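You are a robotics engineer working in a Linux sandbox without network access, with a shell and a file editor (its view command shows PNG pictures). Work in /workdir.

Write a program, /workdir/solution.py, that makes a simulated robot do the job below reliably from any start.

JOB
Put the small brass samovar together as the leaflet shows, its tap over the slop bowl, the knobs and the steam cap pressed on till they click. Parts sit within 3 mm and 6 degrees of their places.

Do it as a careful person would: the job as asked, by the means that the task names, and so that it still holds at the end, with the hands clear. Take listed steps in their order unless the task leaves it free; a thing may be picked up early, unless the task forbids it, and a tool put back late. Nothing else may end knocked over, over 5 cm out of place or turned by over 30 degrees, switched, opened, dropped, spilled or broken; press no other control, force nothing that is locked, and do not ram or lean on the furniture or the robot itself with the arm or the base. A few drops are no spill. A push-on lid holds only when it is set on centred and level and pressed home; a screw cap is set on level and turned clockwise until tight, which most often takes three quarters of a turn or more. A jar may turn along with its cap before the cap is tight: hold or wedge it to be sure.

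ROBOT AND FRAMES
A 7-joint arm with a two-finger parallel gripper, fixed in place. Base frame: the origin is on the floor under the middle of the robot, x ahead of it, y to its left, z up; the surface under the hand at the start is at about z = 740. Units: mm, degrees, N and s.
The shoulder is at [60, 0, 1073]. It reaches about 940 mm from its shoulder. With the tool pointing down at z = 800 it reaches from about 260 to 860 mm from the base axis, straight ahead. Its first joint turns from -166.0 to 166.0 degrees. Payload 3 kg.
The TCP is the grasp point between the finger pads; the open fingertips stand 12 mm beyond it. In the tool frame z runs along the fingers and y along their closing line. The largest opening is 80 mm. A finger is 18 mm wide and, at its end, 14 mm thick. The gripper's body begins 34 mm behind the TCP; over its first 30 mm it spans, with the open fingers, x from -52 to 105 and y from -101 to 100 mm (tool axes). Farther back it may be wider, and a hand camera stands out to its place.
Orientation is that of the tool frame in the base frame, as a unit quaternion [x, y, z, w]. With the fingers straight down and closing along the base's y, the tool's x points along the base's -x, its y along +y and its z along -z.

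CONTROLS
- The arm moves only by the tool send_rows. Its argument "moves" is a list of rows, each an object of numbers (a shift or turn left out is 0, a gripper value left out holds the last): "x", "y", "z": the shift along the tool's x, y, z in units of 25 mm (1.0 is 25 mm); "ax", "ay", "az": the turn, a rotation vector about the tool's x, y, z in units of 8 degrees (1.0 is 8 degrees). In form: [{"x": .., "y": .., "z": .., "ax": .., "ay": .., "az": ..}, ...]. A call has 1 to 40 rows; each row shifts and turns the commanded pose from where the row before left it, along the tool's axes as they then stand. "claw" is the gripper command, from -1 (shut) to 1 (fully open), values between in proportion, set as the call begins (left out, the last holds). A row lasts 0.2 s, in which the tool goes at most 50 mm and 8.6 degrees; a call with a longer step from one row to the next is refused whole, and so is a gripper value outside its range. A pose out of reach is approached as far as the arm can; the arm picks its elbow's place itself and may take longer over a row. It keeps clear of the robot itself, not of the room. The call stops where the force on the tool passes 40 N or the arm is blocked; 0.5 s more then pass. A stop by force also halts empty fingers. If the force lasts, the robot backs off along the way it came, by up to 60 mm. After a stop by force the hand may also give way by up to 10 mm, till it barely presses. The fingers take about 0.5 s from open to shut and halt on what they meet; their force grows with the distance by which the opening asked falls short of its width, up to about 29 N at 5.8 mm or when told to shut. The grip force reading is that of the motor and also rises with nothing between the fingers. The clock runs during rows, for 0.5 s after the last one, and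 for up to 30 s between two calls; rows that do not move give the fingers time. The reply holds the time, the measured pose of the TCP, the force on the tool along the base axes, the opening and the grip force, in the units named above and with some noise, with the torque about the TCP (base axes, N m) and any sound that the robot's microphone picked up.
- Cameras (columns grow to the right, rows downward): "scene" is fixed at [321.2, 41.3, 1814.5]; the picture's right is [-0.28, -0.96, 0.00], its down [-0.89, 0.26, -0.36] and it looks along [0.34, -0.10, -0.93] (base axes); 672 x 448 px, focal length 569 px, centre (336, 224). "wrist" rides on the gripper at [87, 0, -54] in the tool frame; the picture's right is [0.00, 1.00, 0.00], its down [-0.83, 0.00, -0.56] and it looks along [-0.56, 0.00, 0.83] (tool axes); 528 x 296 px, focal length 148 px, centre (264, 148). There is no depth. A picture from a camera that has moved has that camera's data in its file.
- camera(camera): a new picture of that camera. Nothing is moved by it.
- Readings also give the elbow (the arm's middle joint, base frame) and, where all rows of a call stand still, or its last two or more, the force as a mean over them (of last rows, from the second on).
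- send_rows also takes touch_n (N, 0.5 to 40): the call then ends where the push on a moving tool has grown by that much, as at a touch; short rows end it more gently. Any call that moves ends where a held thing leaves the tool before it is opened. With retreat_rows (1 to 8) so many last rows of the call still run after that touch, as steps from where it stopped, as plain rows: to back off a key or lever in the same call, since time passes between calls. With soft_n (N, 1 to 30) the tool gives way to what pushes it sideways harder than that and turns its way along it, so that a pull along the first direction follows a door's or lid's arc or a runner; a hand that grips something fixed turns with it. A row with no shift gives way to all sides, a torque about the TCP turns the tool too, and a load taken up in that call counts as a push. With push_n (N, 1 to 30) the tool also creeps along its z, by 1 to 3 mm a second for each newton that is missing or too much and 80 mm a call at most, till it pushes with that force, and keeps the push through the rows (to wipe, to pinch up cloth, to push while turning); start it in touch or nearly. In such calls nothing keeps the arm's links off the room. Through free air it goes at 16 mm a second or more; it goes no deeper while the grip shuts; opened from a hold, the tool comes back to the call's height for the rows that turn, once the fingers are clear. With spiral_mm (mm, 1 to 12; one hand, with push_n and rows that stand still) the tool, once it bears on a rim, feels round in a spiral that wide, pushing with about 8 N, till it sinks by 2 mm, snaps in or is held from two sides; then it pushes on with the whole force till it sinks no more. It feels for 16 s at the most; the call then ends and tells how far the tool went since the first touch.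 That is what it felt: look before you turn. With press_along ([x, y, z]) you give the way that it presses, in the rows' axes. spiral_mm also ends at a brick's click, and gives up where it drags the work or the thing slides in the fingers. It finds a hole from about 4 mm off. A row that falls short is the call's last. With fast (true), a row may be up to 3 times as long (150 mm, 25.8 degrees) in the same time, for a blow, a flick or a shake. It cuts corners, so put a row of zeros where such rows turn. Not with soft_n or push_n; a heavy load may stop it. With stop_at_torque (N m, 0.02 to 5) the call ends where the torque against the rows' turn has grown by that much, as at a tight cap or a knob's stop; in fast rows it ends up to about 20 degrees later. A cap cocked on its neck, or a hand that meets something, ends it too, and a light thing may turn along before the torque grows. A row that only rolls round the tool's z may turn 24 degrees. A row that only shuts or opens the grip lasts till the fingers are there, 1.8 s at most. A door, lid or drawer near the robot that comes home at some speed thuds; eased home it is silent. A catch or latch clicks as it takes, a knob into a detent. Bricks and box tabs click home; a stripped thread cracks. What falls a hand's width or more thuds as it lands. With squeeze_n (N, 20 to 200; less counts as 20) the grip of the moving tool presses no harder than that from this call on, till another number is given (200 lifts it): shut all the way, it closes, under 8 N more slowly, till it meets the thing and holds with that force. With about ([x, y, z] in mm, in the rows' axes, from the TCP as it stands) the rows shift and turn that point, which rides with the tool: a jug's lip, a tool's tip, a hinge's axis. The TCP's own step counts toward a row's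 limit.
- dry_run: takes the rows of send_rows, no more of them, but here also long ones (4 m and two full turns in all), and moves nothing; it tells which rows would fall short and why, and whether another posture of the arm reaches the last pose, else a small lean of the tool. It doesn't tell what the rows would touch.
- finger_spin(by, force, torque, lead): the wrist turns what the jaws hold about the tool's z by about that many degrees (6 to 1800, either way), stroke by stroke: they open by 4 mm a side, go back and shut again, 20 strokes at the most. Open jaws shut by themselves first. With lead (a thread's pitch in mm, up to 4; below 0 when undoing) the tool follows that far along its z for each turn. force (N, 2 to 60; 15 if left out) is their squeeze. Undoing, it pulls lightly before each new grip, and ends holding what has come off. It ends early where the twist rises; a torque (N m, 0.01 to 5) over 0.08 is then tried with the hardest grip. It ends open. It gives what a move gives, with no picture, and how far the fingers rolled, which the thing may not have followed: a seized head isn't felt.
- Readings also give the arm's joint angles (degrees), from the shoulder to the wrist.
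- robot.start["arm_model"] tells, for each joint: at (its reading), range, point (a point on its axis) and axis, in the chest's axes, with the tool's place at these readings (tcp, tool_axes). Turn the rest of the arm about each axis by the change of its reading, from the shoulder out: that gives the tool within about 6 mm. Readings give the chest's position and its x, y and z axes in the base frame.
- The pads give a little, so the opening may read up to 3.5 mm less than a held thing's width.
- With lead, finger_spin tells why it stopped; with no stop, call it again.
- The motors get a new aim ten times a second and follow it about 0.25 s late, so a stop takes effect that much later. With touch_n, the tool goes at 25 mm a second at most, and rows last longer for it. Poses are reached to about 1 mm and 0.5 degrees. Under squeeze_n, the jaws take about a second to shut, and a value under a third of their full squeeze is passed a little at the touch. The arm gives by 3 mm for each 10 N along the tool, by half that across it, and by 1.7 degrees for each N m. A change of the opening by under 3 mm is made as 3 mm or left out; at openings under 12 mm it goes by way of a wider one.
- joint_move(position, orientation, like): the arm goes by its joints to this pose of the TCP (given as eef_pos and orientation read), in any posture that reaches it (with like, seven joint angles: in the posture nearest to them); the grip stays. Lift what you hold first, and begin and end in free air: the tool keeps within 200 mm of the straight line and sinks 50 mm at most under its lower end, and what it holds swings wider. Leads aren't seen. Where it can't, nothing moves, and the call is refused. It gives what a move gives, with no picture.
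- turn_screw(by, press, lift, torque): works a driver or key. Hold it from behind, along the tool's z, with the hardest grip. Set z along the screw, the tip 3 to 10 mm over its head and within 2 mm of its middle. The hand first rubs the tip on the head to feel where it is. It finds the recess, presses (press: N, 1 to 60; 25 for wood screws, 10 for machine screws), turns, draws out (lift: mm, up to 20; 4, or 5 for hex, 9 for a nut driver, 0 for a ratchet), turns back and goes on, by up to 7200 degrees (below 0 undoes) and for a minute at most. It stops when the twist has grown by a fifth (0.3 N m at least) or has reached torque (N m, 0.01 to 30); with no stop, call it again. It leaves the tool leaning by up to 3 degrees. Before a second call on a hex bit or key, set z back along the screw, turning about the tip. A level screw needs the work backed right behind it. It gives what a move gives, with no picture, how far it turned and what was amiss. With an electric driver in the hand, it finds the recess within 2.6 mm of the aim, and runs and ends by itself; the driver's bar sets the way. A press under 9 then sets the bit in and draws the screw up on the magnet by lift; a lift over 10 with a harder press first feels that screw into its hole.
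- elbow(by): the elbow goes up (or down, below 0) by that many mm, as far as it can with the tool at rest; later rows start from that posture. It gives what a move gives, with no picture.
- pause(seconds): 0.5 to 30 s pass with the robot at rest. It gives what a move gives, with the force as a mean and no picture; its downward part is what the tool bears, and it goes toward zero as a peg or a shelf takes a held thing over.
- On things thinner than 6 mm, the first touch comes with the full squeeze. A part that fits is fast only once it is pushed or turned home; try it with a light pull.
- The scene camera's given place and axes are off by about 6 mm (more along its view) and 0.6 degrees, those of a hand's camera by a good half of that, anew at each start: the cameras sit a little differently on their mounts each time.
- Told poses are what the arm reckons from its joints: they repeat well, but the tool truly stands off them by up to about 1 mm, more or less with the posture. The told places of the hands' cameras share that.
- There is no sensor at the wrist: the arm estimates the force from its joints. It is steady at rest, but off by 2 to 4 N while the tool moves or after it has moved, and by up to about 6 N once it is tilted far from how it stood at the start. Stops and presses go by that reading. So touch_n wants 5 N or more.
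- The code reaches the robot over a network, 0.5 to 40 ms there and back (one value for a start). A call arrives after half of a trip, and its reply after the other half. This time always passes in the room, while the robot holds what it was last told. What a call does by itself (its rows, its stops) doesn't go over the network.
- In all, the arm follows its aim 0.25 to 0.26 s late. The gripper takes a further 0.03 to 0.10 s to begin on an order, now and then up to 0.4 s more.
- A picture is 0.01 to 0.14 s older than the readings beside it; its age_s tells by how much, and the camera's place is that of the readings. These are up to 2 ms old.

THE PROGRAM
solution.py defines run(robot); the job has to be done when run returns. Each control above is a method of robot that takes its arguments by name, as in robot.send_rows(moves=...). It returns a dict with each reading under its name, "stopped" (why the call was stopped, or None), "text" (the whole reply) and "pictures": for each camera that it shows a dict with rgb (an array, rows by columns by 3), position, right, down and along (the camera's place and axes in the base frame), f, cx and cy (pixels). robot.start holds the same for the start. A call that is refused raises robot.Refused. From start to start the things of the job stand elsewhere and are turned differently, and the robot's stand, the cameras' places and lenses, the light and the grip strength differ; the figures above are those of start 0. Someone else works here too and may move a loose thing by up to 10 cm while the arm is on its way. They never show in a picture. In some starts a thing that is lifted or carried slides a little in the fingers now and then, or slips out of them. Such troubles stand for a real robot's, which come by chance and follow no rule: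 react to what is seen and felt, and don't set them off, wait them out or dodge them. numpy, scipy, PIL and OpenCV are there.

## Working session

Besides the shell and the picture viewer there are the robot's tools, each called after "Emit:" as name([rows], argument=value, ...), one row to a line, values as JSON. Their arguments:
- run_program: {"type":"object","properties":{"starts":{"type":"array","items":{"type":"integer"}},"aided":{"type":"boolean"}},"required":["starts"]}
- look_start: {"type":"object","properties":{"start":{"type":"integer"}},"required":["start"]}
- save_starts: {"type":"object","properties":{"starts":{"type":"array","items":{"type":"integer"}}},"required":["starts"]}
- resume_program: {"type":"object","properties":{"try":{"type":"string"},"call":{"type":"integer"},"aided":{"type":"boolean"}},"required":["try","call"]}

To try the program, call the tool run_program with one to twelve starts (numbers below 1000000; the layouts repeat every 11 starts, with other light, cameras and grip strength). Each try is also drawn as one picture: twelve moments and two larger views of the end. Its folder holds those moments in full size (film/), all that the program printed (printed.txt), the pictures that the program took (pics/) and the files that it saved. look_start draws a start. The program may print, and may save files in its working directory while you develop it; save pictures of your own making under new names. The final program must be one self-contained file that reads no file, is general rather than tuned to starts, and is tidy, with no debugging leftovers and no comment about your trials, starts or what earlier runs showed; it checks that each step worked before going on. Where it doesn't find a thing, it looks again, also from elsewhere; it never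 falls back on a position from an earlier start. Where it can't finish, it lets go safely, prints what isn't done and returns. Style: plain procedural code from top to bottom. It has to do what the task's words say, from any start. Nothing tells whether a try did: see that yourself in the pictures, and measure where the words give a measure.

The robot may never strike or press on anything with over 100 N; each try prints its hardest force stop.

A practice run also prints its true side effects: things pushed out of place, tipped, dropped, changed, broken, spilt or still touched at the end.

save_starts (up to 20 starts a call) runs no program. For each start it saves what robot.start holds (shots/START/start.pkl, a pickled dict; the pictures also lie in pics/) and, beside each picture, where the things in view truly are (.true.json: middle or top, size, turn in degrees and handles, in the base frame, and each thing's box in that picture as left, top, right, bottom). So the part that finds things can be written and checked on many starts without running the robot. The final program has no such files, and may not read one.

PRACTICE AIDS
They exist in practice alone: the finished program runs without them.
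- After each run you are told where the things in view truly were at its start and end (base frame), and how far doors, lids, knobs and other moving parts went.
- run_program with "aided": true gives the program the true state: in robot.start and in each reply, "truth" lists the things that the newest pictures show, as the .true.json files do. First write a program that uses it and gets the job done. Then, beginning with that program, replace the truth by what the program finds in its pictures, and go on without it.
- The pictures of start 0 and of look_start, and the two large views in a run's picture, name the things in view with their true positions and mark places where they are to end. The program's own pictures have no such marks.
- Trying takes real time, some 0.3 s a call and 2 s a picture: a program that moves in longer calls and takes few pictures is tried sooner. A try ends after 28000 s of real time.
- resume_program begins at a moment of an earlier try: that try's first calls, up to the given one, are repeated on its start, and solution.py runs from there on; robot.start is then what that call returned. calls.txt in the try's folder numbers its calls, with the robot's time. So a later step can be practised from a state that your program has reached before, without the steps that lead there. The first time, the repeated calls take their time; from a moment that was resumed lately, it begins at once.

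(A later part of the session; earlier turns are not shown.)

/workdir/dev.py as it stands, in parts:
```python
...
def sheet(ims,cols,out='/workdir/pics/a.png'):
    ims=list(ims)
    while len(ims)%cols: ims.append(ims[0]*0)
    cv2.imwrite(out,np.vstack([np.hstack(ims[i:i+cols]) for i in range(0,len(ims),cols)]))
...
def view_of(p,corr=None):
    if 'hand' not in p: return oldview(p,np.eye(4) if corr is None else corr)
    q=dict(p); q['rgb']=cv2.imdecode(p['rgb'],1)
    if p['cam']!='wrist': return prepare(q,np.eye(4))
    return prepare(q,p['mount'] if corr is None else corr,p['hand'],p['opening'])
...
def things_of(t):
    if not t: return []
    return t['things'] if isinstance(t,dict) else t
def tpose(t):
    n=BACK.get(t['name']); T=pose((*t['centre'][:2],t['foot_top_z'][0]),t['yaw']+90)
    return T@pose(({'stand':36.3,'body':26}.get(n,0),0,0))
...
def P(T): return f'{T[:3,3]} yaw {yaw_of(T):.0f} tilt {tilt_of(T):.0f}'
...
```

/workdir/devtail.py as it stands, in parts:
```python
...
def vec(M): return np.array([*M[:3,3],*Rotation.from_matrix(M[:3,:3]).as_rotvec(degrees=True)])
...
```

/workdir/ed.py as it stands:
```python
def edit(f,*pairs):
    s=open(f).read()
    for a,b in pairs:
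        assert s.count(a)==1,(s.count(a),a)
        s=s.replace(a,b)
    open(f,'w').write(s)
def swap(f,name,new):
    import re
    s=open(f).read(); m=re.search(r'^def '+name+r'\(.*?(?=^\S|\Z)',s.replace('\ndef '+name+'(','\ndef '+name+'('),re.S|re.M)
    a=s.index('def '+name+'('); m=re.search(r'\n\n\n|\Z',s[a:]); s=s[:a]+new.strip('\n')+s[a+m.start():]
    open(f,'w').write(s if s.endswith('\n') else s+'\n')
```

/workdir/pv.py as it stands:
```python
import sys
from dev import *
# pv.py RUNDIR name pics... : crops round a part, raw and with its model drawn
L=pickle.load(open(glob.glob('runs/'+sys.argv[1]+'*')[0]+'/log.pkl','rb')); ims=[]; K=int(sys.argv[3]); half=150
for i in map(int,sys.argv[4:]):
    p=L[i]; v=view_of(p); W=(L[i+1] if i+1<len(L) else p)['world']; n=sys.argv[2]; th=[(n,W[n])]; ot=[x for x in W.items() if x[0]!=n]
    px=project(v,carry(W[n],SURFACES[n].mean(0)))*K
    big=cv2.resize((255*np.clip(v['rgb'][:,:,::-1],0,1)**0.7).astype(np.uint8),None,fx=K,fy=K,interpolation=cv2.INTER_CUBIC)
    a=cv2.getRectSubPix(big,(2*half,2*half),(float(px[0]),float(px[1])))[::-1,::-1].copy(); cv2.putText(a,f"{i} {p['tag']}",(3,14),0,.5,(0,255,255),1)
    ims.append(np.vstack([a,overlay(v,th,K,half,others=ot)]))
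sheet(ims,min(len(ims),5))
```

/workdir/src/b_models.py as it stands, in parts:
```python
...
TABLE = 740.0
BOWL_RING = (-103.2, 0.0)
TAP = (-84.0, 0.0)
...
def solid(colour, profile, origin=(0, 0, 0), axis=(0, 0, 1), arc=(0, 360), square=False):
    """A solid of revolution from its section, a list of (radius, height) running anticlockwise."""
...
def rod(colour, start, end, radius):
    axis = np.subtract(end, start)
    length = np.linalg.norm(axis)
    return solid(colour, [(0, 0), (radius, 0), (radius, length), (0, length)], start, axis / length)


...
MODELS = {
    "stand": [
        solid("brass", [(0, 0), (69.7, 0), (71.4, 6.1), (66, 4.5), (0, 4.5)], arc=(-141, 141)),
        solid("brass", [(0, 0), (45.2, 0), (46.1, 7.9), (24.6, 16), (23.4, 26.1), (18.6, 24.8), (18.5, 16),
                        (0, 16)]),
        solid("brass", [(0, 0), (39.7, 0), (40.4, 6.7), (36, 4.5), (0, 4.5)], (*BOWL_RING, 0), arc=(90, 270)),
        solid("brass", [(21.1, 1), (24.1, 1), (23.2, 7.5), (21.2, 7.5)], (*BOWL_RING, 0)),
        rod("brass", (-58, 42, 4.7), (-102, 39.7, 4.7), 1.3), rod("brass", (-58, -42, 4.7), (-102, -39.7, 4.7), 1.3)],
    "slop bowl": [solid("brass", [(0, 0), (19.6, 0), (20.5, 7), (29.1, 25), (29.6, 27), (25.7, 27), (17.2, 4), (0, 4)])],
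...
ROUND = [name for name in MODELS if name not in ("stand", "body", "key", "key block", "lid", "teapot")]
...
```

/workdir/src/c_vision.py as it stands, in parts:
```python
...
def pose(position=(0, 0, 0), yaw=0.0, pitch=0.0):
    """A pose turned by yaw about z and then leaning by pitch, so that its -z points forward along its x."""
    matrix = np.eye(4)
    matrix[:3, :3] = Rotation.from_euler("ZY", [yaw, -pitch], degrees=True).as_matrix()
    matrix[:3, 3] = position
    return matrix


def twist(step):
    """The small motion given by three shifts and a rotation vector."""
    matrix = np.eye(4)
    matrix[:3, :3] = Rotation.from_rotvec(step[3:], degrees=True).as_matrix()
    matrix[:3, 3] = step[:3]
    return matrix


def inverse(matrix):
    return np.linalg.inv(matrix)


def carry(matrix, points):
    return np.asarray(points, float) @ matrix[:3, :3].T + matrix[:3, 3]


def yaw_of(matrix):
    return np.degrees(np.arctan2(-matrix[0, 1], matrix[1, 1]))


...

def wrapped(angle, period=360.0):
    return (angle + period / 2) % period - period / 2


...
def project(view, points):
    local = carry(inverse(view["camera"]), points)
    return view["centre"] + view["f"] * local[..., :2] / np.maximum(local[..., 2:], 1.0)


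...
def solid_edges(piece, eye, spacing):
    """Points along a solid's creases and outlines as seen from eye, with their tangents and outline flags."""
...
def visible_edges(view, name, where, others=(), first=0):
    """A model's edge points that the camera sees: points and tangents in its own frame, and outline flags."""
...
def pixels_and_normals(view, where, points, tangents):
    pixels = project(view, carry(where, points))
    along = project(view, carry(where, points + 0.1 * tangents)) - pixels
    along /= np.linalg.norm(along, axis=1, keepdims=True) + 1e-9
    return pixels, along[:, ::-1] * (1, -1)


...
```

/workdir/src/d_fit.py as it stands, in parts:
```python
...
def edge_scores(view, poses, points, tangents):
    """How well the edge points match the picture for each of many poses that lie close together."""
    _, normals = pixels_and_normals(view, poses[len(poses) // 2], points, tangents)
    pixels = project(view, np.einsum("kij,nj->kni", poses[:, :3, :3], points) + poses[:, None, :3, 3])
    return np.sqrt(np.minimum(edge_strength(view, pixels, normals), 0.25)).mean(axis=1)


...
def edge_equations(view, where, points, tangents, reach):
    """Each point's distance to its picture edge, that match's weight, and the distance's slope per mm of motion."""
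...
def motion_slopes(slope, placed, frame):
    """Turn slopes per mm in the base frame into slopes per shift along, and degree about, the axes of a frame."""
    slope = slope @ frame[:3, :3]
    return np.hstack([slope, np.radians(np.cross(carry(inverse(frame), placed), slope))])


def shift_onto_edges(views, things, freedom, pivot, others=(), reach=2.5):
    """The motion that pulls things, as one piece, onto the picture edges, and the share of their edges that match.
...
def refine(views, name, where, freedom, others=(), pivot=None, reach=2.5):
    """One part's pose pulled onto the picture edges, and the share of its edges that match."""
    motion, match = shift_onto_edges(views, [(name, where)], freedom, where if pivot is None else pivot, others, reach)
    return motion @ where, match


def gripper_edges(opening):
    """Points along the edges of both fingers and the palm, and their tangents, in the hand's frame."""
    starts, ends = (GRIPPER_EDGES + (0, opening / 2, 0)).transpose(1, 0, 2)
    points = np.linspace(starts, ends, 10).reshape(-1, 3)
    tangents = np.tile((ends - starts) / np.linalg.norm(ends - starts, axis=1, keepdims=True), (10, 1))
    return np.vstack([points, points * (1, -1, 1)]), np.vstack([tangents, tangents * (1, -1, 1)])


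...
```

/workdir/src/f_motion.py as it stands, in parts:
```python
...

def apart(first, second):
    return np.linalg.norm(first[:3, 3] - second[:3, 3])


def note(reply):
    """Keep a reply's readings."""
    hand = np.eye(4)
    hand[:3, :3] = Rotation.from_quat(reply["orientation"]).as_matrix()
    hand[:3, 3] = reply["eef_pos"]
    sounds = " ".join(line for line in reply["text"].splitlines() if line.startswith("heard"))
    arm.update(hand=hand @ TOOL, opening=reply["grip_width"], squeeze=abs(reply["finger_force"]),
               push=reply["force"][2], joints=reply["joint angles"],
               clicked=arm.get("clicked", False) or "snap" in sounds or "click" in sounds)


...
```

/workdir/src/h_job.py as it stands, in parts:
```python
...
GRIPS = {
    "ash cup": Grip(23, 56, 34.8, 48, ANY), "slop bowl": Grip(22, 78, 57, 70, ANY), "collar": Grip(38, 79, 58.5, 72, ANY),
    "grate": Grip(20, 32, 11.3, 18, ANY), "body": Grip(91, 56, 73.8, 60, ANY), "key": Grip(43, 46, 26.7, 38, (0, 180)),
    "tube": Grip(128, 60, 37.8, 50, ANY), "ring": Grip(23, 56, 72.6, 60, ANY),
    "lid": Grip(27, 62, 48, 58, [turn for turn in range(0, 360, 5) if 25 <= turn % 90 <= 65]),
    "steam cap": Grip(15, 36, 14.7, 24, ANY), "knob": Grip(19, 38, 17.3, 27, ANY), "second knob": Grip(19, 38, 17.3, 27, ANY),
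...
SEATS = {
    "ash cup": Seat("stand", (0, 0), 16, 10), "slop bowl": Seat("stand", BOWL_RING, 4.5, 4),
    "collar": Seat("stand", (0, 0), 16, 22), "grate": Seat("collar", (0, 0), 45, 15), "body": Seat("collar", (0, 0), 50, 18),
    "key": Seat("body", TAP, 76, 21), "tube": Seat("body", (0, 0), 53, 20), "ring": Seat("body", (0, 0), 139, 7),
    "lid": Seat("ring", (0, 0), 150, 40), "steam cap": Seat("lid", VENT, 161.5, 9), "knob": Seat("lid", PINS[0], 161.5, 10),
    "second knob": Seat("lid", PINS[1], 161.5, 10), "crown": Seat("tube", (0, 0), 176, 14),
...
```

View /workdir/pics/a.png

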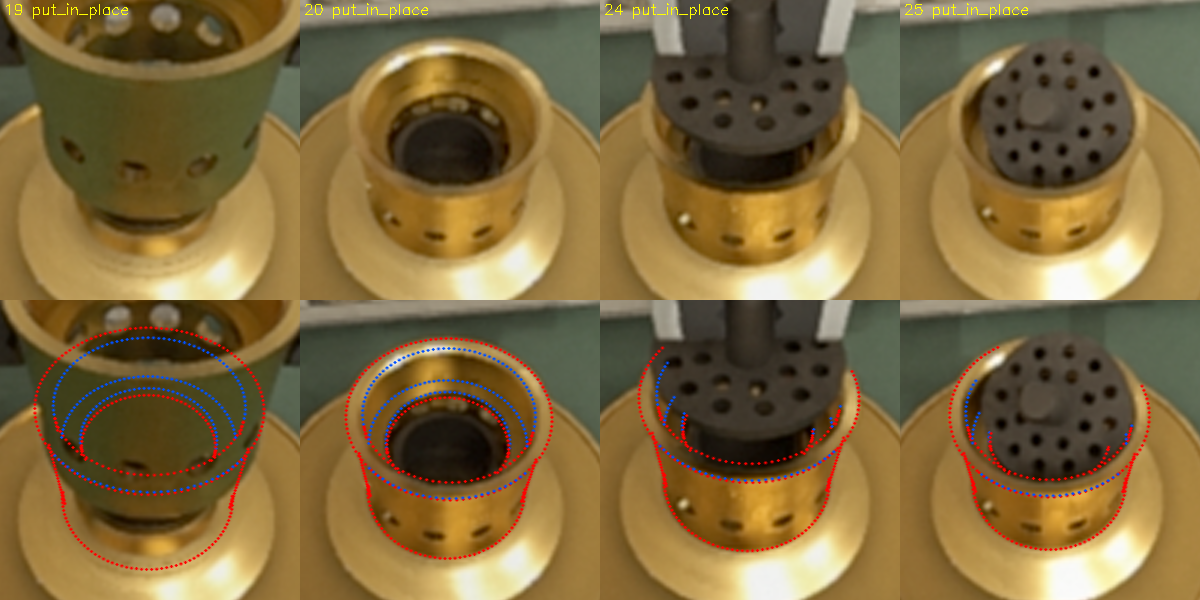

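```bash
cd /workdir; for n in "ash cup" "slop bowl" collar grate; do echo "== $n"; for s in 0 1 2 3 4 5; do awk -v n="$n" '$0 ~ "plan "n {f=1} f&&/^\[/{print} $0 ~ "placed "n {exit}' runs/018_start$s/trace.txt | grep -E "gripped|held|stack|lowered|placed|DROP" | sed -E 's/^\[[0-9]+\] //; s/'"$n"' //; s/free.*\] [0-9.]+ err/err/; s/ +/ /g; s/gripped [0-9.]+ match [0-9.]+ \[[^]]*\]/grip/; s/match //g; s/ -?0\. -?0\. -?0\. / /g; s/\[.stand.\]|\[.collar.\]//; s/lowered \(([^)]*)\) short/L/' | head -5 | tr '\n' '|' ; echo; done; done; grep -ho "('stand', '[^']*')" runs/018*/trace.txt; python3 pv.py 018_start2 grate 3 21 22 23 24
```

```text
== ash cup
grip err [-0.6 -0.3 0. ]|held [ 1.1 -0. -0.3 -0.1 -0.3 -0. ] 0.51|stack  [-0.8 0.7 -0. ] 0.34|L -0.3 off [ 0.1 -0.4] 1.9|placed [-0.2 -0.2 0. ] 0.36 err [0.2 0.4 0. ]|
grip err [-0.1 -0.2 0. ]|held [ 0.2 0.3 -0.5 -0. -0.5 0. ] 0.58|stack  [-0.3 -0.3 0.1] 0.36|L -0.4 off [-0.1 0.5] 0.8|placed [-1.1 0.1 -0. ] 0.41 err [-0.5 -0.2 0. ]|
grip err [-0.1 0.5 0. ]|held [ 0.5 -0.2 -0.3 -0. -0.4 0. ] 0.51|stack  [-0.7 -1. -0.8] 0.42|L -0.4 off [-0.1 -0.1] 0.0|placed [-0.5 -0.1 0. ] 0.39 err [0.2 0.3 0. ]|
grip err [1.3 0.3 0. ]|held [ 0.1 -0.3 -0.2 -0.1 -0.7 0. ] 0.57|stack  [-1.7 0.3 0.5] 0.37|L -0.1 off [0.4 0.2] 0.0|placed [-0.3 0.3 0. ] 0.37 err [ 0.1 -0.7 0. ]|
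grip err [-0.3 0.8 0. ]|held [ 0.4 -0.1 -0.2 -0.1 -0.2 -0. ] 0.61|stack  [-0.7 0. -0.3] 0.42|L -0.1 off [ 0.3 -0.3] -1.0|placed [-0.3 -0.3 0. ] 0.43 err [-0.2 0. 0. ]|
grip err [0.6 1.3 0. ]|held [-0.5 0.1 0.6 0. -0.3 -0. ] 0.60|stack  [0.3 0.7 0.4] 0.43|L 1.1 off [ 0.6 -0.5] 3.6|placed [ 0.4 -0.6 -0. ] 0.55 err [ 0.5 -0. 0. ]|
== slop bowl
grip err [0.2 0.4 0. ]|held [-0.2 0.3 -0.4 -0. 0.2 -0. ] 0.50|stack  [-0.1 0.3 0.8] 0.34|L -0.7 off [-0.6 -0.4] 1.3|placed [-0.6 -0.4 -0. ] 0.28 err [ 0.1 -0.2 0.5]|
grip err [-0.8 0.3 0. ]|held [ 0.5 -0.1 -0.7 0. 0.1 0. ] 0.55|stack  [-0.3 0.1 0.5] 0.39|L -0.5 off [0.2 0.1] 0.3|placed [-0.3 0. 0. ] 0.31 err [-0.3 -0.2 0.5]|
grip err [0.1 0.3 0. ]|held [ 0.4 -0.3 -0.5 0. 0.2 0. ] 0.55|stack  [-0.3 -0.2 -0.2] 0.31|L 3.2 off [-0.6 -0.9] 0.9|L 3.3 off [ 0.3 -0.6] 0.7|
grip err [ 0.6 -0. 0. ]|held [ 0.3 0.3 -0.4 ] 0.54|stack  [-0.1 0.4 0.3] 0.32|L -0.4 off [-0.2 -0.4] 0.9|placed [-0.8 -0.4 -0. ] 0.31 err [ 0.3 -0.4 0.5]|
grip err [0.9 0.1 0. ]|held [-0.2 -0. 0. ] 0.56|stack  [ 0.9 0. 0.2] 0.31|L 3.4 off [ 0.1 -0.5] -0.9|L 3.7 off [-0.4 -0.1] -2.4|
grip err [1.3 0.9 0. ]|held [-0.1 0. 0.7 0. -0.3 0. ] 0.50|stack  [0.1 0.3 0.2] 0.39|L 0.1 off [-0.2 0.4] 0.2|placed [-1. -0.5 -0. ] 0.44 err [0.9 0.4 0.5]|
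== collar
grip err [-0.4 0.6 0. ]|held [ 0. -0.2 0.3 -0.2 -0.3 0. ] 0.37|stack  [ 0.4 -0.3 -0.6] 0.39|L 0.4 off [-0.6 -0.1] 3.0|placed [-0. -0.1 -0. ] 0.34 err [0.7 0.4 0. ]|
grip err [-0.2 0.4 0. ]|held [-0.3 0.1 0.1 0. 0.1 -0. ] 0.38|stack  [ 0.1 0. 0.1] 0.48|L 0.5 off [-0.2 0. ] 0.2|placed [ 0.6 -0.2 -0. ] 0.38 err [-0.6 -0.4 0. ]|
grip err [-0. 0.4 0. ]|held [-0. 0.2 0.3 0.1 0.1 0. ] 0.39|stack  [0.3 0.2 0.1] 0.52|L 0.1 off [ 0.2 -0.3] -0.2|placed [ 0. -0.2 -0. ] 0.38 err [-0.4 0.1 0. ]|
grip err [ 0. -0.3 0. ]|held [-0. 0.1 0.3 -0.1 -0.8 0. ] 0.32|stack  [-0.1 -0.3 0. ] 0.37|L 0.6 off [ 0.4 -0.4] 2.3|placed [ 1.1 0. 0. ] 0.35 err [ 0. -0.6 0. ]|
grip err [-0.4 -0. 0. ]|held [-0.5 -0.3 0.5 0.1 -0. -0. ] 0.38|stack  [-1.1 0. -0.3] 0.47|L 0.7 off [ 0.7 -0.2] -2.5|placed [ 0.8 0.5 -0. ] 0.38 err [-0. 0.2 0. ]|
grip err [1.4 1.4 0. ]|held [-1. 0.1 1. -0.1 0.2 0. ] 0.46|stack  [-0.5 -0.3 -0.2] 0.52|L 1.1 off [0.3 0.1] 1.0|placed [ 0.9 0.4 -0. ] 0.40 err [0.7 0.7 0. ]|
== grate
grip err [-0.8 -0.5 0. ]|held [ 0.7 -0. -0. -0.1 -1.4 0. ] 0.34|stack  [-0.4 -0.1 -0. ] 0.35|L 0.3 off [0.5 0.3] 3.0|placed [ 1. 0.6 -0. ] 0.37 err [ 0.6 -0.2 -0. ]|
grip err [-1. -0.2 0. ]|held [ 0.7 0.2 -0.5 0.1 -1.2 -0. ] 0.38|stack  [-0. 0.2 -0. ] 0.41|L -0.1 off [-0.2 0.3] 2.5|placed [-0.4 -0.2 -0. ] 0.47 err [ 0. -0.3 0. ]|
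grip err [0.4 0.5 0. ]|held [-1.2 0. -1.3 -0.1 -0. 0. ] 0.24|stack  [ 0.5 -0.1 -0. ] 0.39|L 3.9 off [ 0.7 -0.2] -0.7|L 4.0 off [ 0.4 -0.1] 1.4|
grip err [ 0.5 -0.7 0. ]|held [ 0.6 -0.1 -0.2 -0.1 -0.2 -0. ] 0.36|stack  [-0. 0.1 -0. ] 0.37|L 0.1 off [0.3 0.2] 1.1|placed [0.8 0.3 0. ] 0.37 err [ 0.9 -0.5 0. ]|
grip err [-0.6 0.6 0. ]|held [-0.1 -0. 0.2 -0.2 -0.3 0. ] 0.37|stack  [ 0.2 -0.3 0. ] 0.39|L 0.5 off [ 0. -0.5] -0.1|placed [0.7 0.1 0. ] 0.35 err [0.5 0.4 0. ]|
grip err [0.3 1.2 0. ]|held [-0.2 0. 0.9 -0. 0.1 0. ] 0.43|stack  [-0.4 -0.1 -0. ] 0.43|L 1.0 off [0.5 0.4] 4.1|placed [ 1.7 0.2 -0. ] 0.46 err [1.8 0. 0. ]|
('stand', 'err [ 0.4 -1.   0. ] -0.6')
('stand', 'err [0.2 0.1 0. ] -0.5')
('stand', 'err [0.2 1.4 0. ] -0.5')
('stand', 'err [ 1.7 -1.3  0. ] -0.9')
('stand', 'err [0.5 0.2 0. ] -0.9')
('stand', 'err [ 0.5 -0.8  0. ] -1.0')
```

View /workdir/pics/a.png

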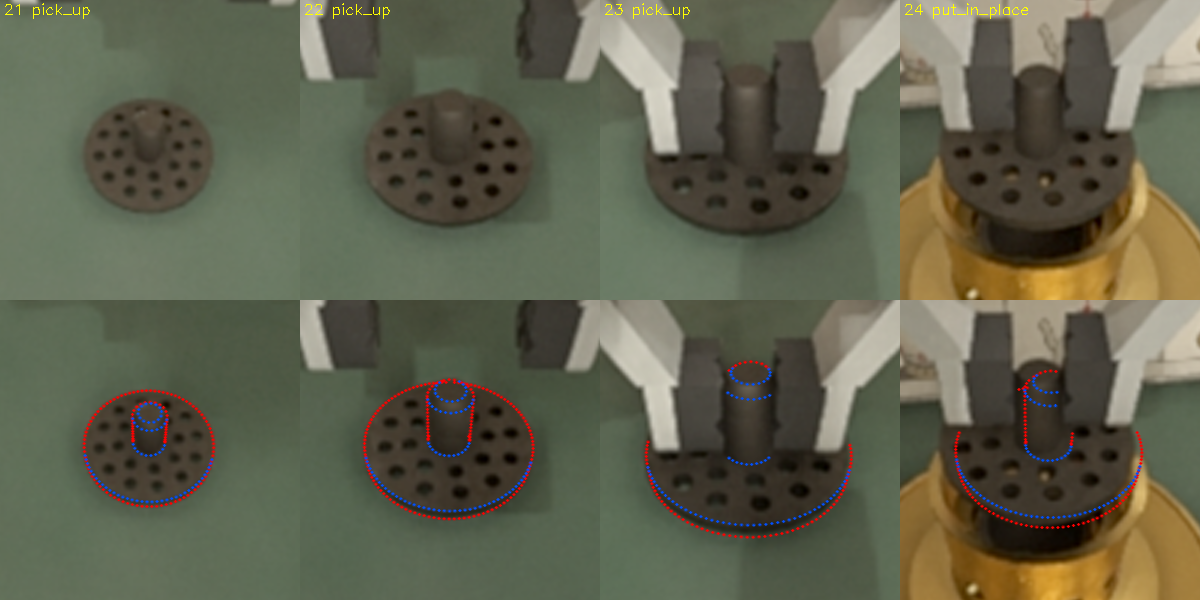

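```bash
cd /workdir; cat > t16.py <<'E'
from dev import *
ims=[]
for s,pics in ((2,(9,10,14)),(4,(9,10,14))):
    L=pickle.load(open(f'runs/018_start{s}/log.pkl','rb'))
    for i in pics:
        p=L[i]; v=view_of(p); t=[x for x in things_of(L[0]['truth'])+things_of(p['truth']) if x['name']=='samovar stand'][0]; T=tpose(t); T[2,3]=740
        px=project(v,carry(T,(-75,0,5)))*4; big=cv2.resize((255*np.clip(v['rgb'][:,:,::-1],0,1)**0.8).astype(np.uint8),None,fx=4,fy=4,interpolation=cv2.INTER_CUBIC)
        Pp,tt,o=visible_edges(v,'stand',T,[])
        for q,oo in zip((project(v,carry(T,Pp))+.5)*4-.5,o): cv2.circle(big,(int(q[0]*16),int(q[1]*16)),12,(0,0,255) if oo else (255,80,0),-1,cv2.LINE_AA,4)
        ims.append(cv2.getRectSubPix(big,(560,560),(float(px[0]),float(px[1])))[::-1,::-1]); print(t['yaw'],t['centre'])
sheet(ims,3)
E
python3 t16.py
```

```text
-92.0 [771.0, -14.0, 753.0]
-92.0 [771.0, -14.0, 753.0]
-92.0 [771.0, -14.0, 753.0]
-90.0 [713.0, 12.0, 753.0]
-90.0 [713.0, 12.0, 753.0]
-90.0 [713.0, 12.0, 753.0]
```

View /workdir/pics/a.png

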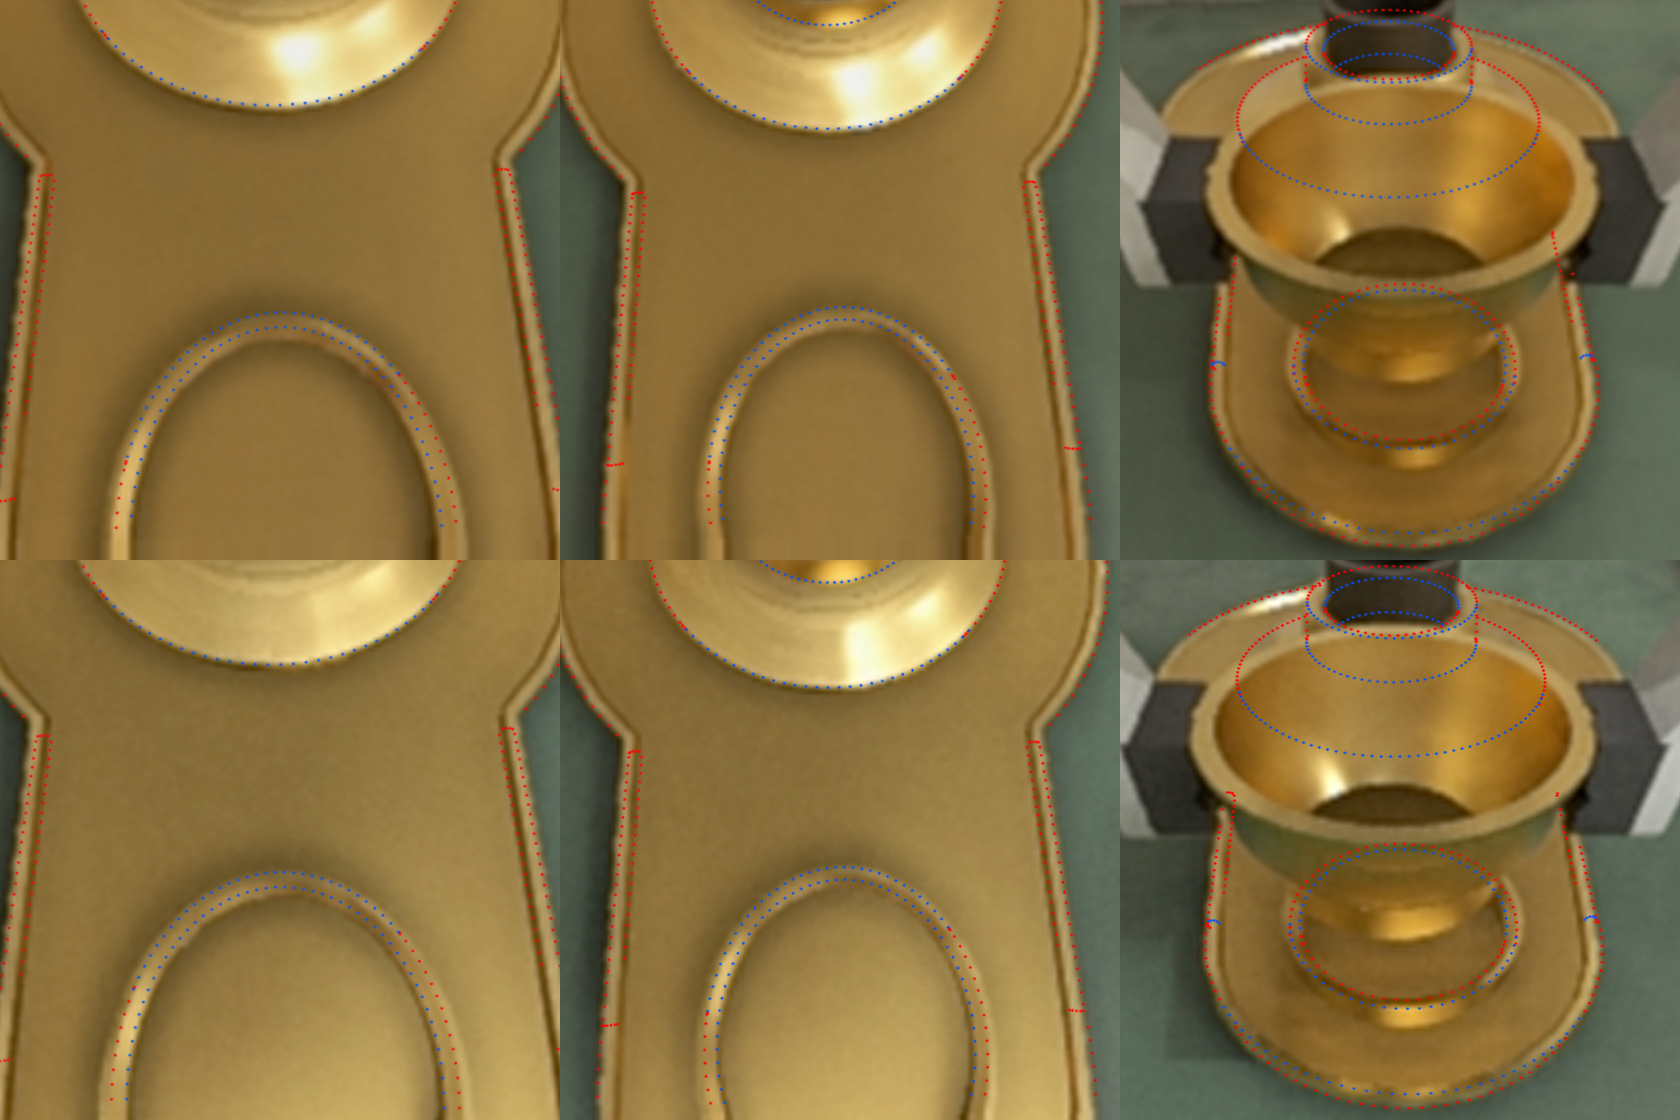

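```bash
cd /workdir; cat > tune.py <<'E'
from dev import *
def tune(name,build,x0,insts,free,rounds=5,prior=1.0):
    """insts: [views, pose, others per view]; shared model params by Gauss-Newton with numeric model derivatives"""
    x=np.array(x0,float)
    for it in range(rounds):
        MODELS[name]=build(x); N=np.eye(len(x))/prior**2; R=-(x-x0)/prior**2; ms=[]
        for I in insts:
            MODELS[name]=build(x); V,T,O=I
            for k in range(2): T,m=refine(V,name,T,free,O[0] if len(V)==1 else [],reach=2.5) if not any(O) else refine2(V,name,T,free,O)
            I[1]=T; ms.append(m); A=[];B=[];Wt=[]
            for v,o in zip(V,O):
                MODELS[name]=build(x); Pp,t,_=visible_edges(v,name,T,o)
                if len(Pp)<8: continue
                sh,w,sl=edge_equations(v,T,Pp,t,2.0); rows=motion_slopes(sl,carry(T,Pp),T)*free; px,nm=pixels_and_normals(v,T,Pp,t); J=[]
                eye=carry(inverse(T),v['camera'][:3,3]); sp=1.5*np.linalg.norm(eye)/v['f']
                base=[solid_edges(pc,eye,sp)[0] for pc in MODELS[name]]; B0=np.vstack(base)
                from scipy.spatial import cKDTree
                for j in range(len(x)):
                    y=x.copy(); y[j]+=.02; Q=np.vstack([solid_edges(pc,eye,sp)[0] for pc in build(y)])
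                    d,idx=cKDTree(Q).query(Pp); dp=((project(v,carry(T,Q[idx]))-px)*nm).sum(1)/.02; J.append(np.where(d<.06,dp,0))
                A.append(np.hstack([np.array(J).T,rows])); B.append(sh); Wt.append(w*.3)
            A=np.vstack(A);B=np.concatenate(B);Wt=np.concatenate(Wt); H=A.T@(A*Wt[:,None]); g=A.T@(B*Wt); n=len(x); H[n:,n:]+=np.eye(6)
            S=np.linalg.solve(H[n:,n:],H[n:,:n]); N+=H[:n,:n]-H[:n,n:]@S; R+=g[:n]-S.T@g[n:]
        x+=1.5*np.linalg.solve(N,R); print('%.3f'%np.mean(ms),x,flush=True)
    MODELS[name]=build(x); return x
def refine2(V,name,T,free,O):
    free=np.array(free,float); T0=T; tot=np.zeros(6)
    seen=[(v,*visible_edges(v,name,T,o)[:2]) for v,o in zip(V,O)]; seen=[s for s in seen if len(s[1])>=8]
    for reach in np.geomspace(2.5,1.75,10):
        N=np.eye(6); R=-tot.copy(); ws=[]
        for v,Pp,t in seen:
            sh,w,sl=edge_equations(v,T,Pp,t,reach); rows=motion_slopes(sl,carry(T,Pp),T0)*free; N+=rows.T@(rows*w[:,None]); R+=rows.T@(sh*w); ws.append(w)
        tot+=1.5*np.linalg.solve(N,R); T=T0@twist(tot*free)
    return T,np.concatenate(ws).mean()
def held_world(L,i):
    """things as they were in picture i of a log (the held part where the hand has it)"""
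    W=dict(L[i]['world']); p=L[i]
    if i+1<len(L):
        nxt=L[i+1]['world']; ch=[n for n in W if n in nxt and apart(W[n],nxt[n])>20 and n not in p['built']]
        for n in ch:
            if abs(p['opening']-GRIPS[n].width)<4.5 and 'pick_up' in L[i-1]['tag']: W[n]=p['hand']@inverse(L[i-1]['hand'])@W[n]
    return W
E
cat > t17.py <<'E'
from tune import *
insts=[]
for s in range(6):
    L=pickle.load(open(f'runs/018_start{s}/log.pkl','rb')); idx=[i for i,p in enumerate(L) if p['tag']=='put_in_place'][:5]
    idx=[idx[0],idx[1],idx[2],idx[4]]; O=[]
    for i in idx:
        W=held_world(L,i)
        if L[i-1]['tag']=='put_in_place': W=dict(L[i+1]['world'])
        O.append([x for x in W.items() if x[0]!='stand'])
    insts.append([[view_of(L[i]) for i in idx],L[idx[-1]]['world']['stand'],O])
def build(x):
    c=(x[0],0,0)
    return [solid("brass", [(0, 0), (x[1], 0), (x[2], x[3]), (x[4], x[3]), (66, 4), (0, 4)], arc=(-141, 141)),
        solid("brass", [(0, 0), (45.2, 0), (x[5], x[6]), (x[7], 16), (x[8], x[9]), (x[10], x[11]), (18.5, 16),(0, 16)]),
        solid("brass", [(0, 0), (x[12], 0), (x[13], x[3]), (x[14], x[3]), (35, 4), (0, 4)], c, arc=(90, 270)),
        solid("brass", [(x[15], 1), (x[16], 1), (x[17], x[19]), (x[18], x[19])], c),
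        *[rod("brass", (-58, k*x[20], x[22]), (-102, k*x[21], x[22]), 1.3) for k in (1,-1)]]
x=tune('stand',build,np.array([-104,69.7,71.4,6.1,69,46.1,7.9,24.6,23.4,26.1,18.6,25,39.7,40.4,38,21,24,23.5,21,7.5,42,39.7,4.7]),insts,(2,2,0,0,0,2),rounds=8)
for I,s in zip(insts,range(6)):
    L=pickle.load(open(f'runs/018_start{s}/log.pkl','rb')); t=[x for x in things_of(L[0]['truth']) if x['name']=='samovar stand'][0]
    print(P(I[1]),(I[1]-tpose(t))[:2,3],yaw_of(I[1])-yaw_of(tpose(t)),[ (refine2([v],'stand',I[1],(2,2,0,0,0,2),[o])[0]@pose((-104,0,0))-I[1]@pose((-104,0,0)))[:2,3] for v,o in zip(I[0],I[2])])
E
python3 t17.py
```

```text
0.406 [-104.1    69.7    71.47    6.12   69.     46.21    7.76   24.72   23.31   26.33   18.66   25.     39.48   40.33   38.     21.     24.     23.46   21.01    7.56   42.01
   39.77    4.74]
0.418 [-104.12   69.7    71.5     6.08   69.     46.24    7.68   24.77   23.25   26.65   18.68   25.01   39.32   40.3    38.     21.     24.     23.42   20.99    7.6    42.01
   39.81    4.81]
0.428 [-104.11   69.7    71.51    6.07   69.     46.25    7.67   24.79   23.23   26.82   18.69   25.03   39.21   40.29   38.     21.     24.     23.4    20.97    7.65   42.01
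   39.84    4.89]
0.431 [-104.1    69.7    71.51    6.08   69.     46.24    7.68   24.77   23.24   26.91   18.71   25.07   39.17   40.29   38.     21.     24.     23.38   20.96    7.69   42.
   39.87    4.97]
0.431 [-104.11   69.7    71.52    6.06   69.     46.26    7.66   24.8    23.26   26.93   18.73   25.06   39.15   40.3    38.     21.     24.     23.35   20.95    7.72   42.02
   39.91    4.99]
0.432 [-104.09   69.7    71.51    6.07   69.     46.24    7.68   24.79   23.24   26.94   18.71   25.06   39.15   40.31   38.     21.     24.     23.35   20.94    7.74   42.04
   39.94    5.01]
0.432 [-104.09   69.7    71.51    6.07   69.     46.24    7.68   24.77   23.26   26.96   18.72   25.06   39.14   40.32   38.     21.     24.     23.35   20.93    7.76   42.07
   39.95    5.04]
0.431 [-104.09   69.7    71.52    6.06   69.     46.25    7.68   24.8    23.25   26.95   18.73   25.06   39.14   40.32   38.     21.     24.     23.35   20.93    7.77   42.11
   39.97    5.04]
[790.77  -3.39 740.  ] yaw -10 tilt 0 [ 0.02 -0.09] 0.13610234316560899 [array([-0.11, -0.05]), array([0.15, 0.28]), array([-0.47,  0.3 ]), array([0.42, 0.92])]
[828.1   21.04 740.  ] yaw 5 tilt 0 [-0.07 -0.12] 0.1101911765140251 [array([ 0.04, -0.07]), array([0.02, 0.08]), array([-0.  ,  0.01]), array([-0.04,  0.05])]
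[806.88 -14.83 740.  ] yaw -4 tilt 0 [-0.4   0.44] -1.513512566138818 [array([-0.04, -0.01]), array([ 0.04, -0.12]), array([ 0.23, -0.02]), array([0.03, 0.25])]
[787.42   9.99 740.  ] yaw 3 tilt 0 [ 0.17 -0.9 ] -0.19764269762228315 [array([-0.01, -0.2 ]), array([0.13, 0.12]), array([0.12, 0.11]), array([-0.04, -0.03])]
[749.33  12.2  740.  ] yaw -1 tilt 0 [0.03 0.2 ] -1.3585323455822953 [array([ 0.06, -0.07]), array([ 0.03, -0.  ]), array([0.63, 0.06]), array([-0.14,  0.03])]
[729.95   4.57 740.  ] yaw -3 tilt 0 [ 0.67 -0.16] -0.5119294710412969 [array([ 0.3 , -0.02]), array([-0.28, -0.13]), array([-0.03,  0.06]), array([-0.11,  0.36])]
```

```bash
cd /workdir; python3 - <<'E'
from ed import *
edit('src/b_models.py',("BOWL_RING = (-103.2, 0.0)","BOWL_RING = (-104.1, 0.0)"),
("(71.4, 6.1), (66, 4.5)","(71.5, 6.1), (66, 4.5)"),
("(46.1, 7.9), (24.6, 16), (23.4, 26.1), (18.6, 24.8)","(46.2, 7.7), (24.8, 16), (23.3, 26.8), (18.7, 25)"),
("(39.7, 0), (40.4, 6.7)","(39.2, 0), (40.3, 6.1)"),
("[(21.1, 1), (24.1, 1), (23.2, 7.5), (21.2, 7.5)]","[(21, 1), (24, 1), (23.4, 7.8), (20.9, 7.8)]"),
('rod("brass", (-58, 42, 4.7), (-102, 39.7, 4.7), 1.3), rod("brass", (-58, -42, 4.7), (-102, -39.7, 4.7), 1.3)','rod("brass", (-58, 42, 5), (-102, 40, 5), 1.3), rod("brass", (-58, -42, 5), (-102, -40, 5), 1.3)'))
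swap('src/d_fit.py','search','''
def search(views, things, span, pivot, others=()):
    """The motion of things, as one piece, that best lays their edges onto the pictures, out of a grid of motions.
    The span is how far it goes each way: three shifts along the pivot's axes and three turns about them."""
    seen = [(view, where, *visible_edges(view, name, where, [*things[:k], *things[k + 1:], *others])[:2])
            for view in views for k, (name, where) in enumerate(things)]
    seen = [entry for entry in seen if len(entry[2]) >= 8]
    if not seen:
        return np.eye(4)
    pixel = min(apart(view["camera"], where) / view["f"] for view, where, _, _ in seen)
    placed = np.vstack([carry(inverse(pivot) @ where, points) for _, where, points, _ in seen])
    levers = np.sqrt((placed ** 2).sum(axis=1).mean() - (placed ** 2).mean(axis=0))
    counts = np.array(span) * (1, 1, 1, *np.radians(levers)) / pixel / 0.7
    while np.prod(2 * np.ceil(counts) + 1) > 5000:
        counts *= 0.9
    shares = np.meshgrid(*(np.linspace(-1, 1, 2 * n + 1) if n else 0 for n in np.ceil(counts).astype(int)))
    shares = np.stack(shares, axis=-1).reshape(-1, 6)
    motions = np.tile(np.eye(4), (len(shares), 1, 1))
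    motions[:, :3, :3] = Rotation.from_rotvec((shares * span)[:, 3:], degrees=True).as_matrix()
    motions[:, :3, 3] = (shares * span)[:, :3]
    motions = pivot @ motions @ inverse(pivot)
    every = len(placed) // 500 + 1
    scores = sum(len(points) * edge_scores(view, motions @ where, points[::every], tangents[::every])
                 for view, where, points, tangents in seen)
    return motions[np.argmax(scores * (1 - 0.05 * np.linalg.norm(shares, axis=1)))]
''')
edit('src/d_fit.py',('''def gripper_edges(''','''def locate(views, things, span, pivot, others=()):
    """The motion within a span that lays things onto the picture edges, and the share of their edges that match."""
    rough = search(views, things, span, pivot, others)
    moved = [(name, rough @ where) for name, where in things]
    fine, match = shift_onto_edges(views, moved, np.minimum(span, (1, 1, 1, 2, 2, 2)), pivot, others, 2.0)
    return fine @ rough, match


def gripper_edges('''))
s=open('src/f_motion.py').read(); a=s.index('def apart('); b=s.index('def note('); ap=s[a:b]; open('src/f_motion.py','w').write(s[:a]+s[b:])
edit('src/c_vision.py',('def wrapped(',ap+'def wrapped('))
E
cat > t18.py <<'E'
from tune import *
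for run in ['017_start4']+[f'018_start{s}' for s in range(6)]:
    L=pickle.load(open(f'runs/{run}/log.pkl','rb')); out=[]
    for i,p in enumerate(L[:-1]):
        if p['tag']=='put_in_place' and L[i-1]['tag']=='pick_up':
            n=[k for k in SEATS if k not in p['built']][0]; W=dict(p['world']); q=L[i-1]
            w0,m0=refine([view_of(q)],n,W[n],(1,1,0,0,0,n not in ROUND),[x for x in W.items() if x[0]!=n])
            T=p['hand']@inverse(q['hand'])@w0; W[n]=T; v=view_of(p); O=[x for x in W.items() if x[0]!=n]; t=time.process_time()
            M,m=locate([v],[(n,T)],(4,0,9,0,10,0),p['hand'],O); d=vec(inverse(p['hand'])@M@p['hand'])
            mm=refine([v],n,T,(0,0,0,0,0,0),O)[1]
            g=SEATS[n].guide; M2,m2=locate([v],[(g,W[g])],(3,3,0,0,0,3*(g not in ROUND)),W[g],[x for x in W.items() if x[0]!=g])
            print(run,n.ljust(10),d[[0,2,4]],'%.2f %.2f %.2f'%(m0,mm,m),g,vec(inverse(W[g])@M2@W[g])[[0,1,5]],'%.2f'%m2,'yaw %.1f'%yaw_of(M2@W[g]) if g=='stand' else '','%.1fs'%(time.process_time()-t))
E
python3 t18.py
```

```text
017_start4 ash cup    [ 0.7  -0.44 -0.14] 0.54 0.41 0.50 stand [-0.52  0.4   1.41] 0.48 yaw 0.1 0.4s
017_start4 slop bowl  [ 0.8  -0.26  0.05] 0.60 0.37 0.56 stand [0.42 0.34 1.49] 0.36 yaw 0.3 0.5s
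017_start4 collar     [-0.86  0.74 -0.02] 0.30 0.32 0.37 stand [-0.44 -0.22  1.17] 0.50 yaw 0.1 0.4s
017_start4 grate      [ 0.71 -0.65 -0.15] 0.34 0.27 0.29 collar [-0.03 -0.14  0.  ] 0.42  0.2s
017_start4 body       [-0.57  0.26  0.1 ] 0.32 0.24 0.30 collar [ 0.2  0.  -0. ] 0.24  0.3s
017_start4 key        [-0.42 -0.17  0.62] 0.42 0.27 0.34 body [-1.04  0.14  0.29] 0.34  0.2s
017_start4 tube       [1.23 0.03 1.33] 0.39 0.36 0.62 body [ 1.02 -0.19 -0.04] 0.43  0.3s
017_start4 ring       [-3.51 -7.89  1.97] 0.42 0.08 0.17 body [-0.4  -0.03 -0.36] 0.42  0.5s
017_start4 lid        [-0.73 -0.79 -0.13] 0.49 0.14 0.34 ring [ 0.7   0.17 -0.  ] 0.23  0.3s
017_start4 steam cap  [ 0.94 -1.15 -3.39] 0.38 0.26 0.49 lid [ 3.32 -2.96 -0.11] 0.14  0.3s
018_start0 ash cup    [ 1.18 -0.34 -0.4 ] 0.40 0.25 0.50 stand [-0.65  0.75  0.72] 0.39 yaw -9.9 0.3s
018_start0 slop bowl  [-0.05 -0.43  0.11] 0.53 0.26 0.43 stand [-0.26  0.42  0.73] 0.37 yaw -9.9 0.5s
018_start0 collar     [ 0.78 -1.6   2.05] 0.31 0.28 0.36 stand [ 0.59 -0.22 -0.69] 0.41 yaw -10.4 0.3s
018_start0 grate      [ 0.76 -0.08 -2.41] 0.34 0.21 0.35 collar [-0.42 -0.06 -0.  ] 0.36  0.2s
018_start1 ash cup    [ 0.6  -0.81 -0.75] 0.58 0.35 0.49 stand [-0.25 -0.26  0.63] 0.42 yaw 5.1 0.3s
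018_start1 slop bowl  [ 0.66 -0.74  0.01] 0.51 0.40 0.54 stand [0.09 0.11 0.51] 0.43 yaw 5.1 0.4s
018_start1 collar     [-0.3   0.14  0.12] 0.34 0.36 0.38 stand [ 0.28  0.03 -0.08] 0.53 yaw 5.1 0.3s
018_start1 grate      [ 0.44 -0.37 -3.85] 0.35 0.24 0.35 collar [-0.02  0.16 -0.  ] 0.42  0.2s
018_start2 ash cup    [ 0.45 -0.23 -0.32] 0.57 0.41 0.47 stand [-0.69 -1.01  0.56] 0.49 yaw -2.0 0.3s
018_start2 slop bowl  [ 0.51 -0.59  0.11] 0.59 0.34 0.42 stand [ 0.14 -0.24  1.3 ] 0.41 yaw -2.0 0.5s
018_start2 collar     [0.03 0.18 0.06] 0.31 0.31 0.35 stand [0.44 0.25 0.82] 0.54 yaw -2.7 0.3s
018_start2 grate      [-1.12 -5.36 -2.18] 0.38 0.09 0.46 collar [ 0.53 -0.05  0.  ] 0.38  0.2s
018_start3 ash cup    [-0.02 -0.09 -0.51] 0.45 0.42 0.44 stand [-1.59  0.34  0.78] 0.44 yaw 2.9 0.3s
018_start3 slop bowl  [ 0.5  -0.5  -0.07] 0.55 0.37 0.41 stand [0.34 0.43 0.32] 0.38 yaw 2.9 0.4s
018_start3 collar     [-0.06  0.26 -0.86] 0.27 0.22 0.32 stand [ 0.19 -0.23 -0.08] 0.42 yaw 2.8 0.3s
018_start3 grate      [ 0.58 -0.17 -1.34] 0.30 0.28 0.33 collar [-0.04  0.11  0.  ] 0.37  0.2s
018_start4 ash cup    [ 0.28 -0.13 -0.18] 0.54 0.57 0.59 stand [-0.57 -0.02  0.94] 0.48 yaw 0.1 0.3s
018_start4 slop bowl  [-0.22  0.03 -0.01] 0.63 0.53 0.56 stand [0.3  0.06 1.29] 0.36 yaw 0.1 0.5s
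018_start4 collar     [-0.79  0.72  0.07] 0.28 0.29 0.33 stand [-0.93  0.05  0.93] 0.50 yaw 0.0 0.3s
018_start4 grate      [-0.03  0.14 -0.24] 0.36 0.34 0.36 collar [ 0.19 -0.33 -0.  ] 0.39  0.2s
018_start5 ash cup    [-0.61  0.72 -0.22] 0.44 0.45 0.61 stand [0.41 0.68 0.56] 0.50 yaw -2.5 0.4s
018_start5 slop bowl  [-0.17  0.68 -0.32] 0.41 0.24 0.50 stand [0.06 0.25 0.22] 0.40 yaw -2.4 0.4s
018_start5 collar     [-1.05  1.    0.23] 0.34 0.30 0.45 stand [-0.39 -0.28 -0.17] 0.57 yaw -2.6 0.4s
018_start5 grate      [-0.3   1.02  0.02] 0.32 0.25 0.43 collar [-0.4  -0.09 -0.  ] 0.43  0.2s
```

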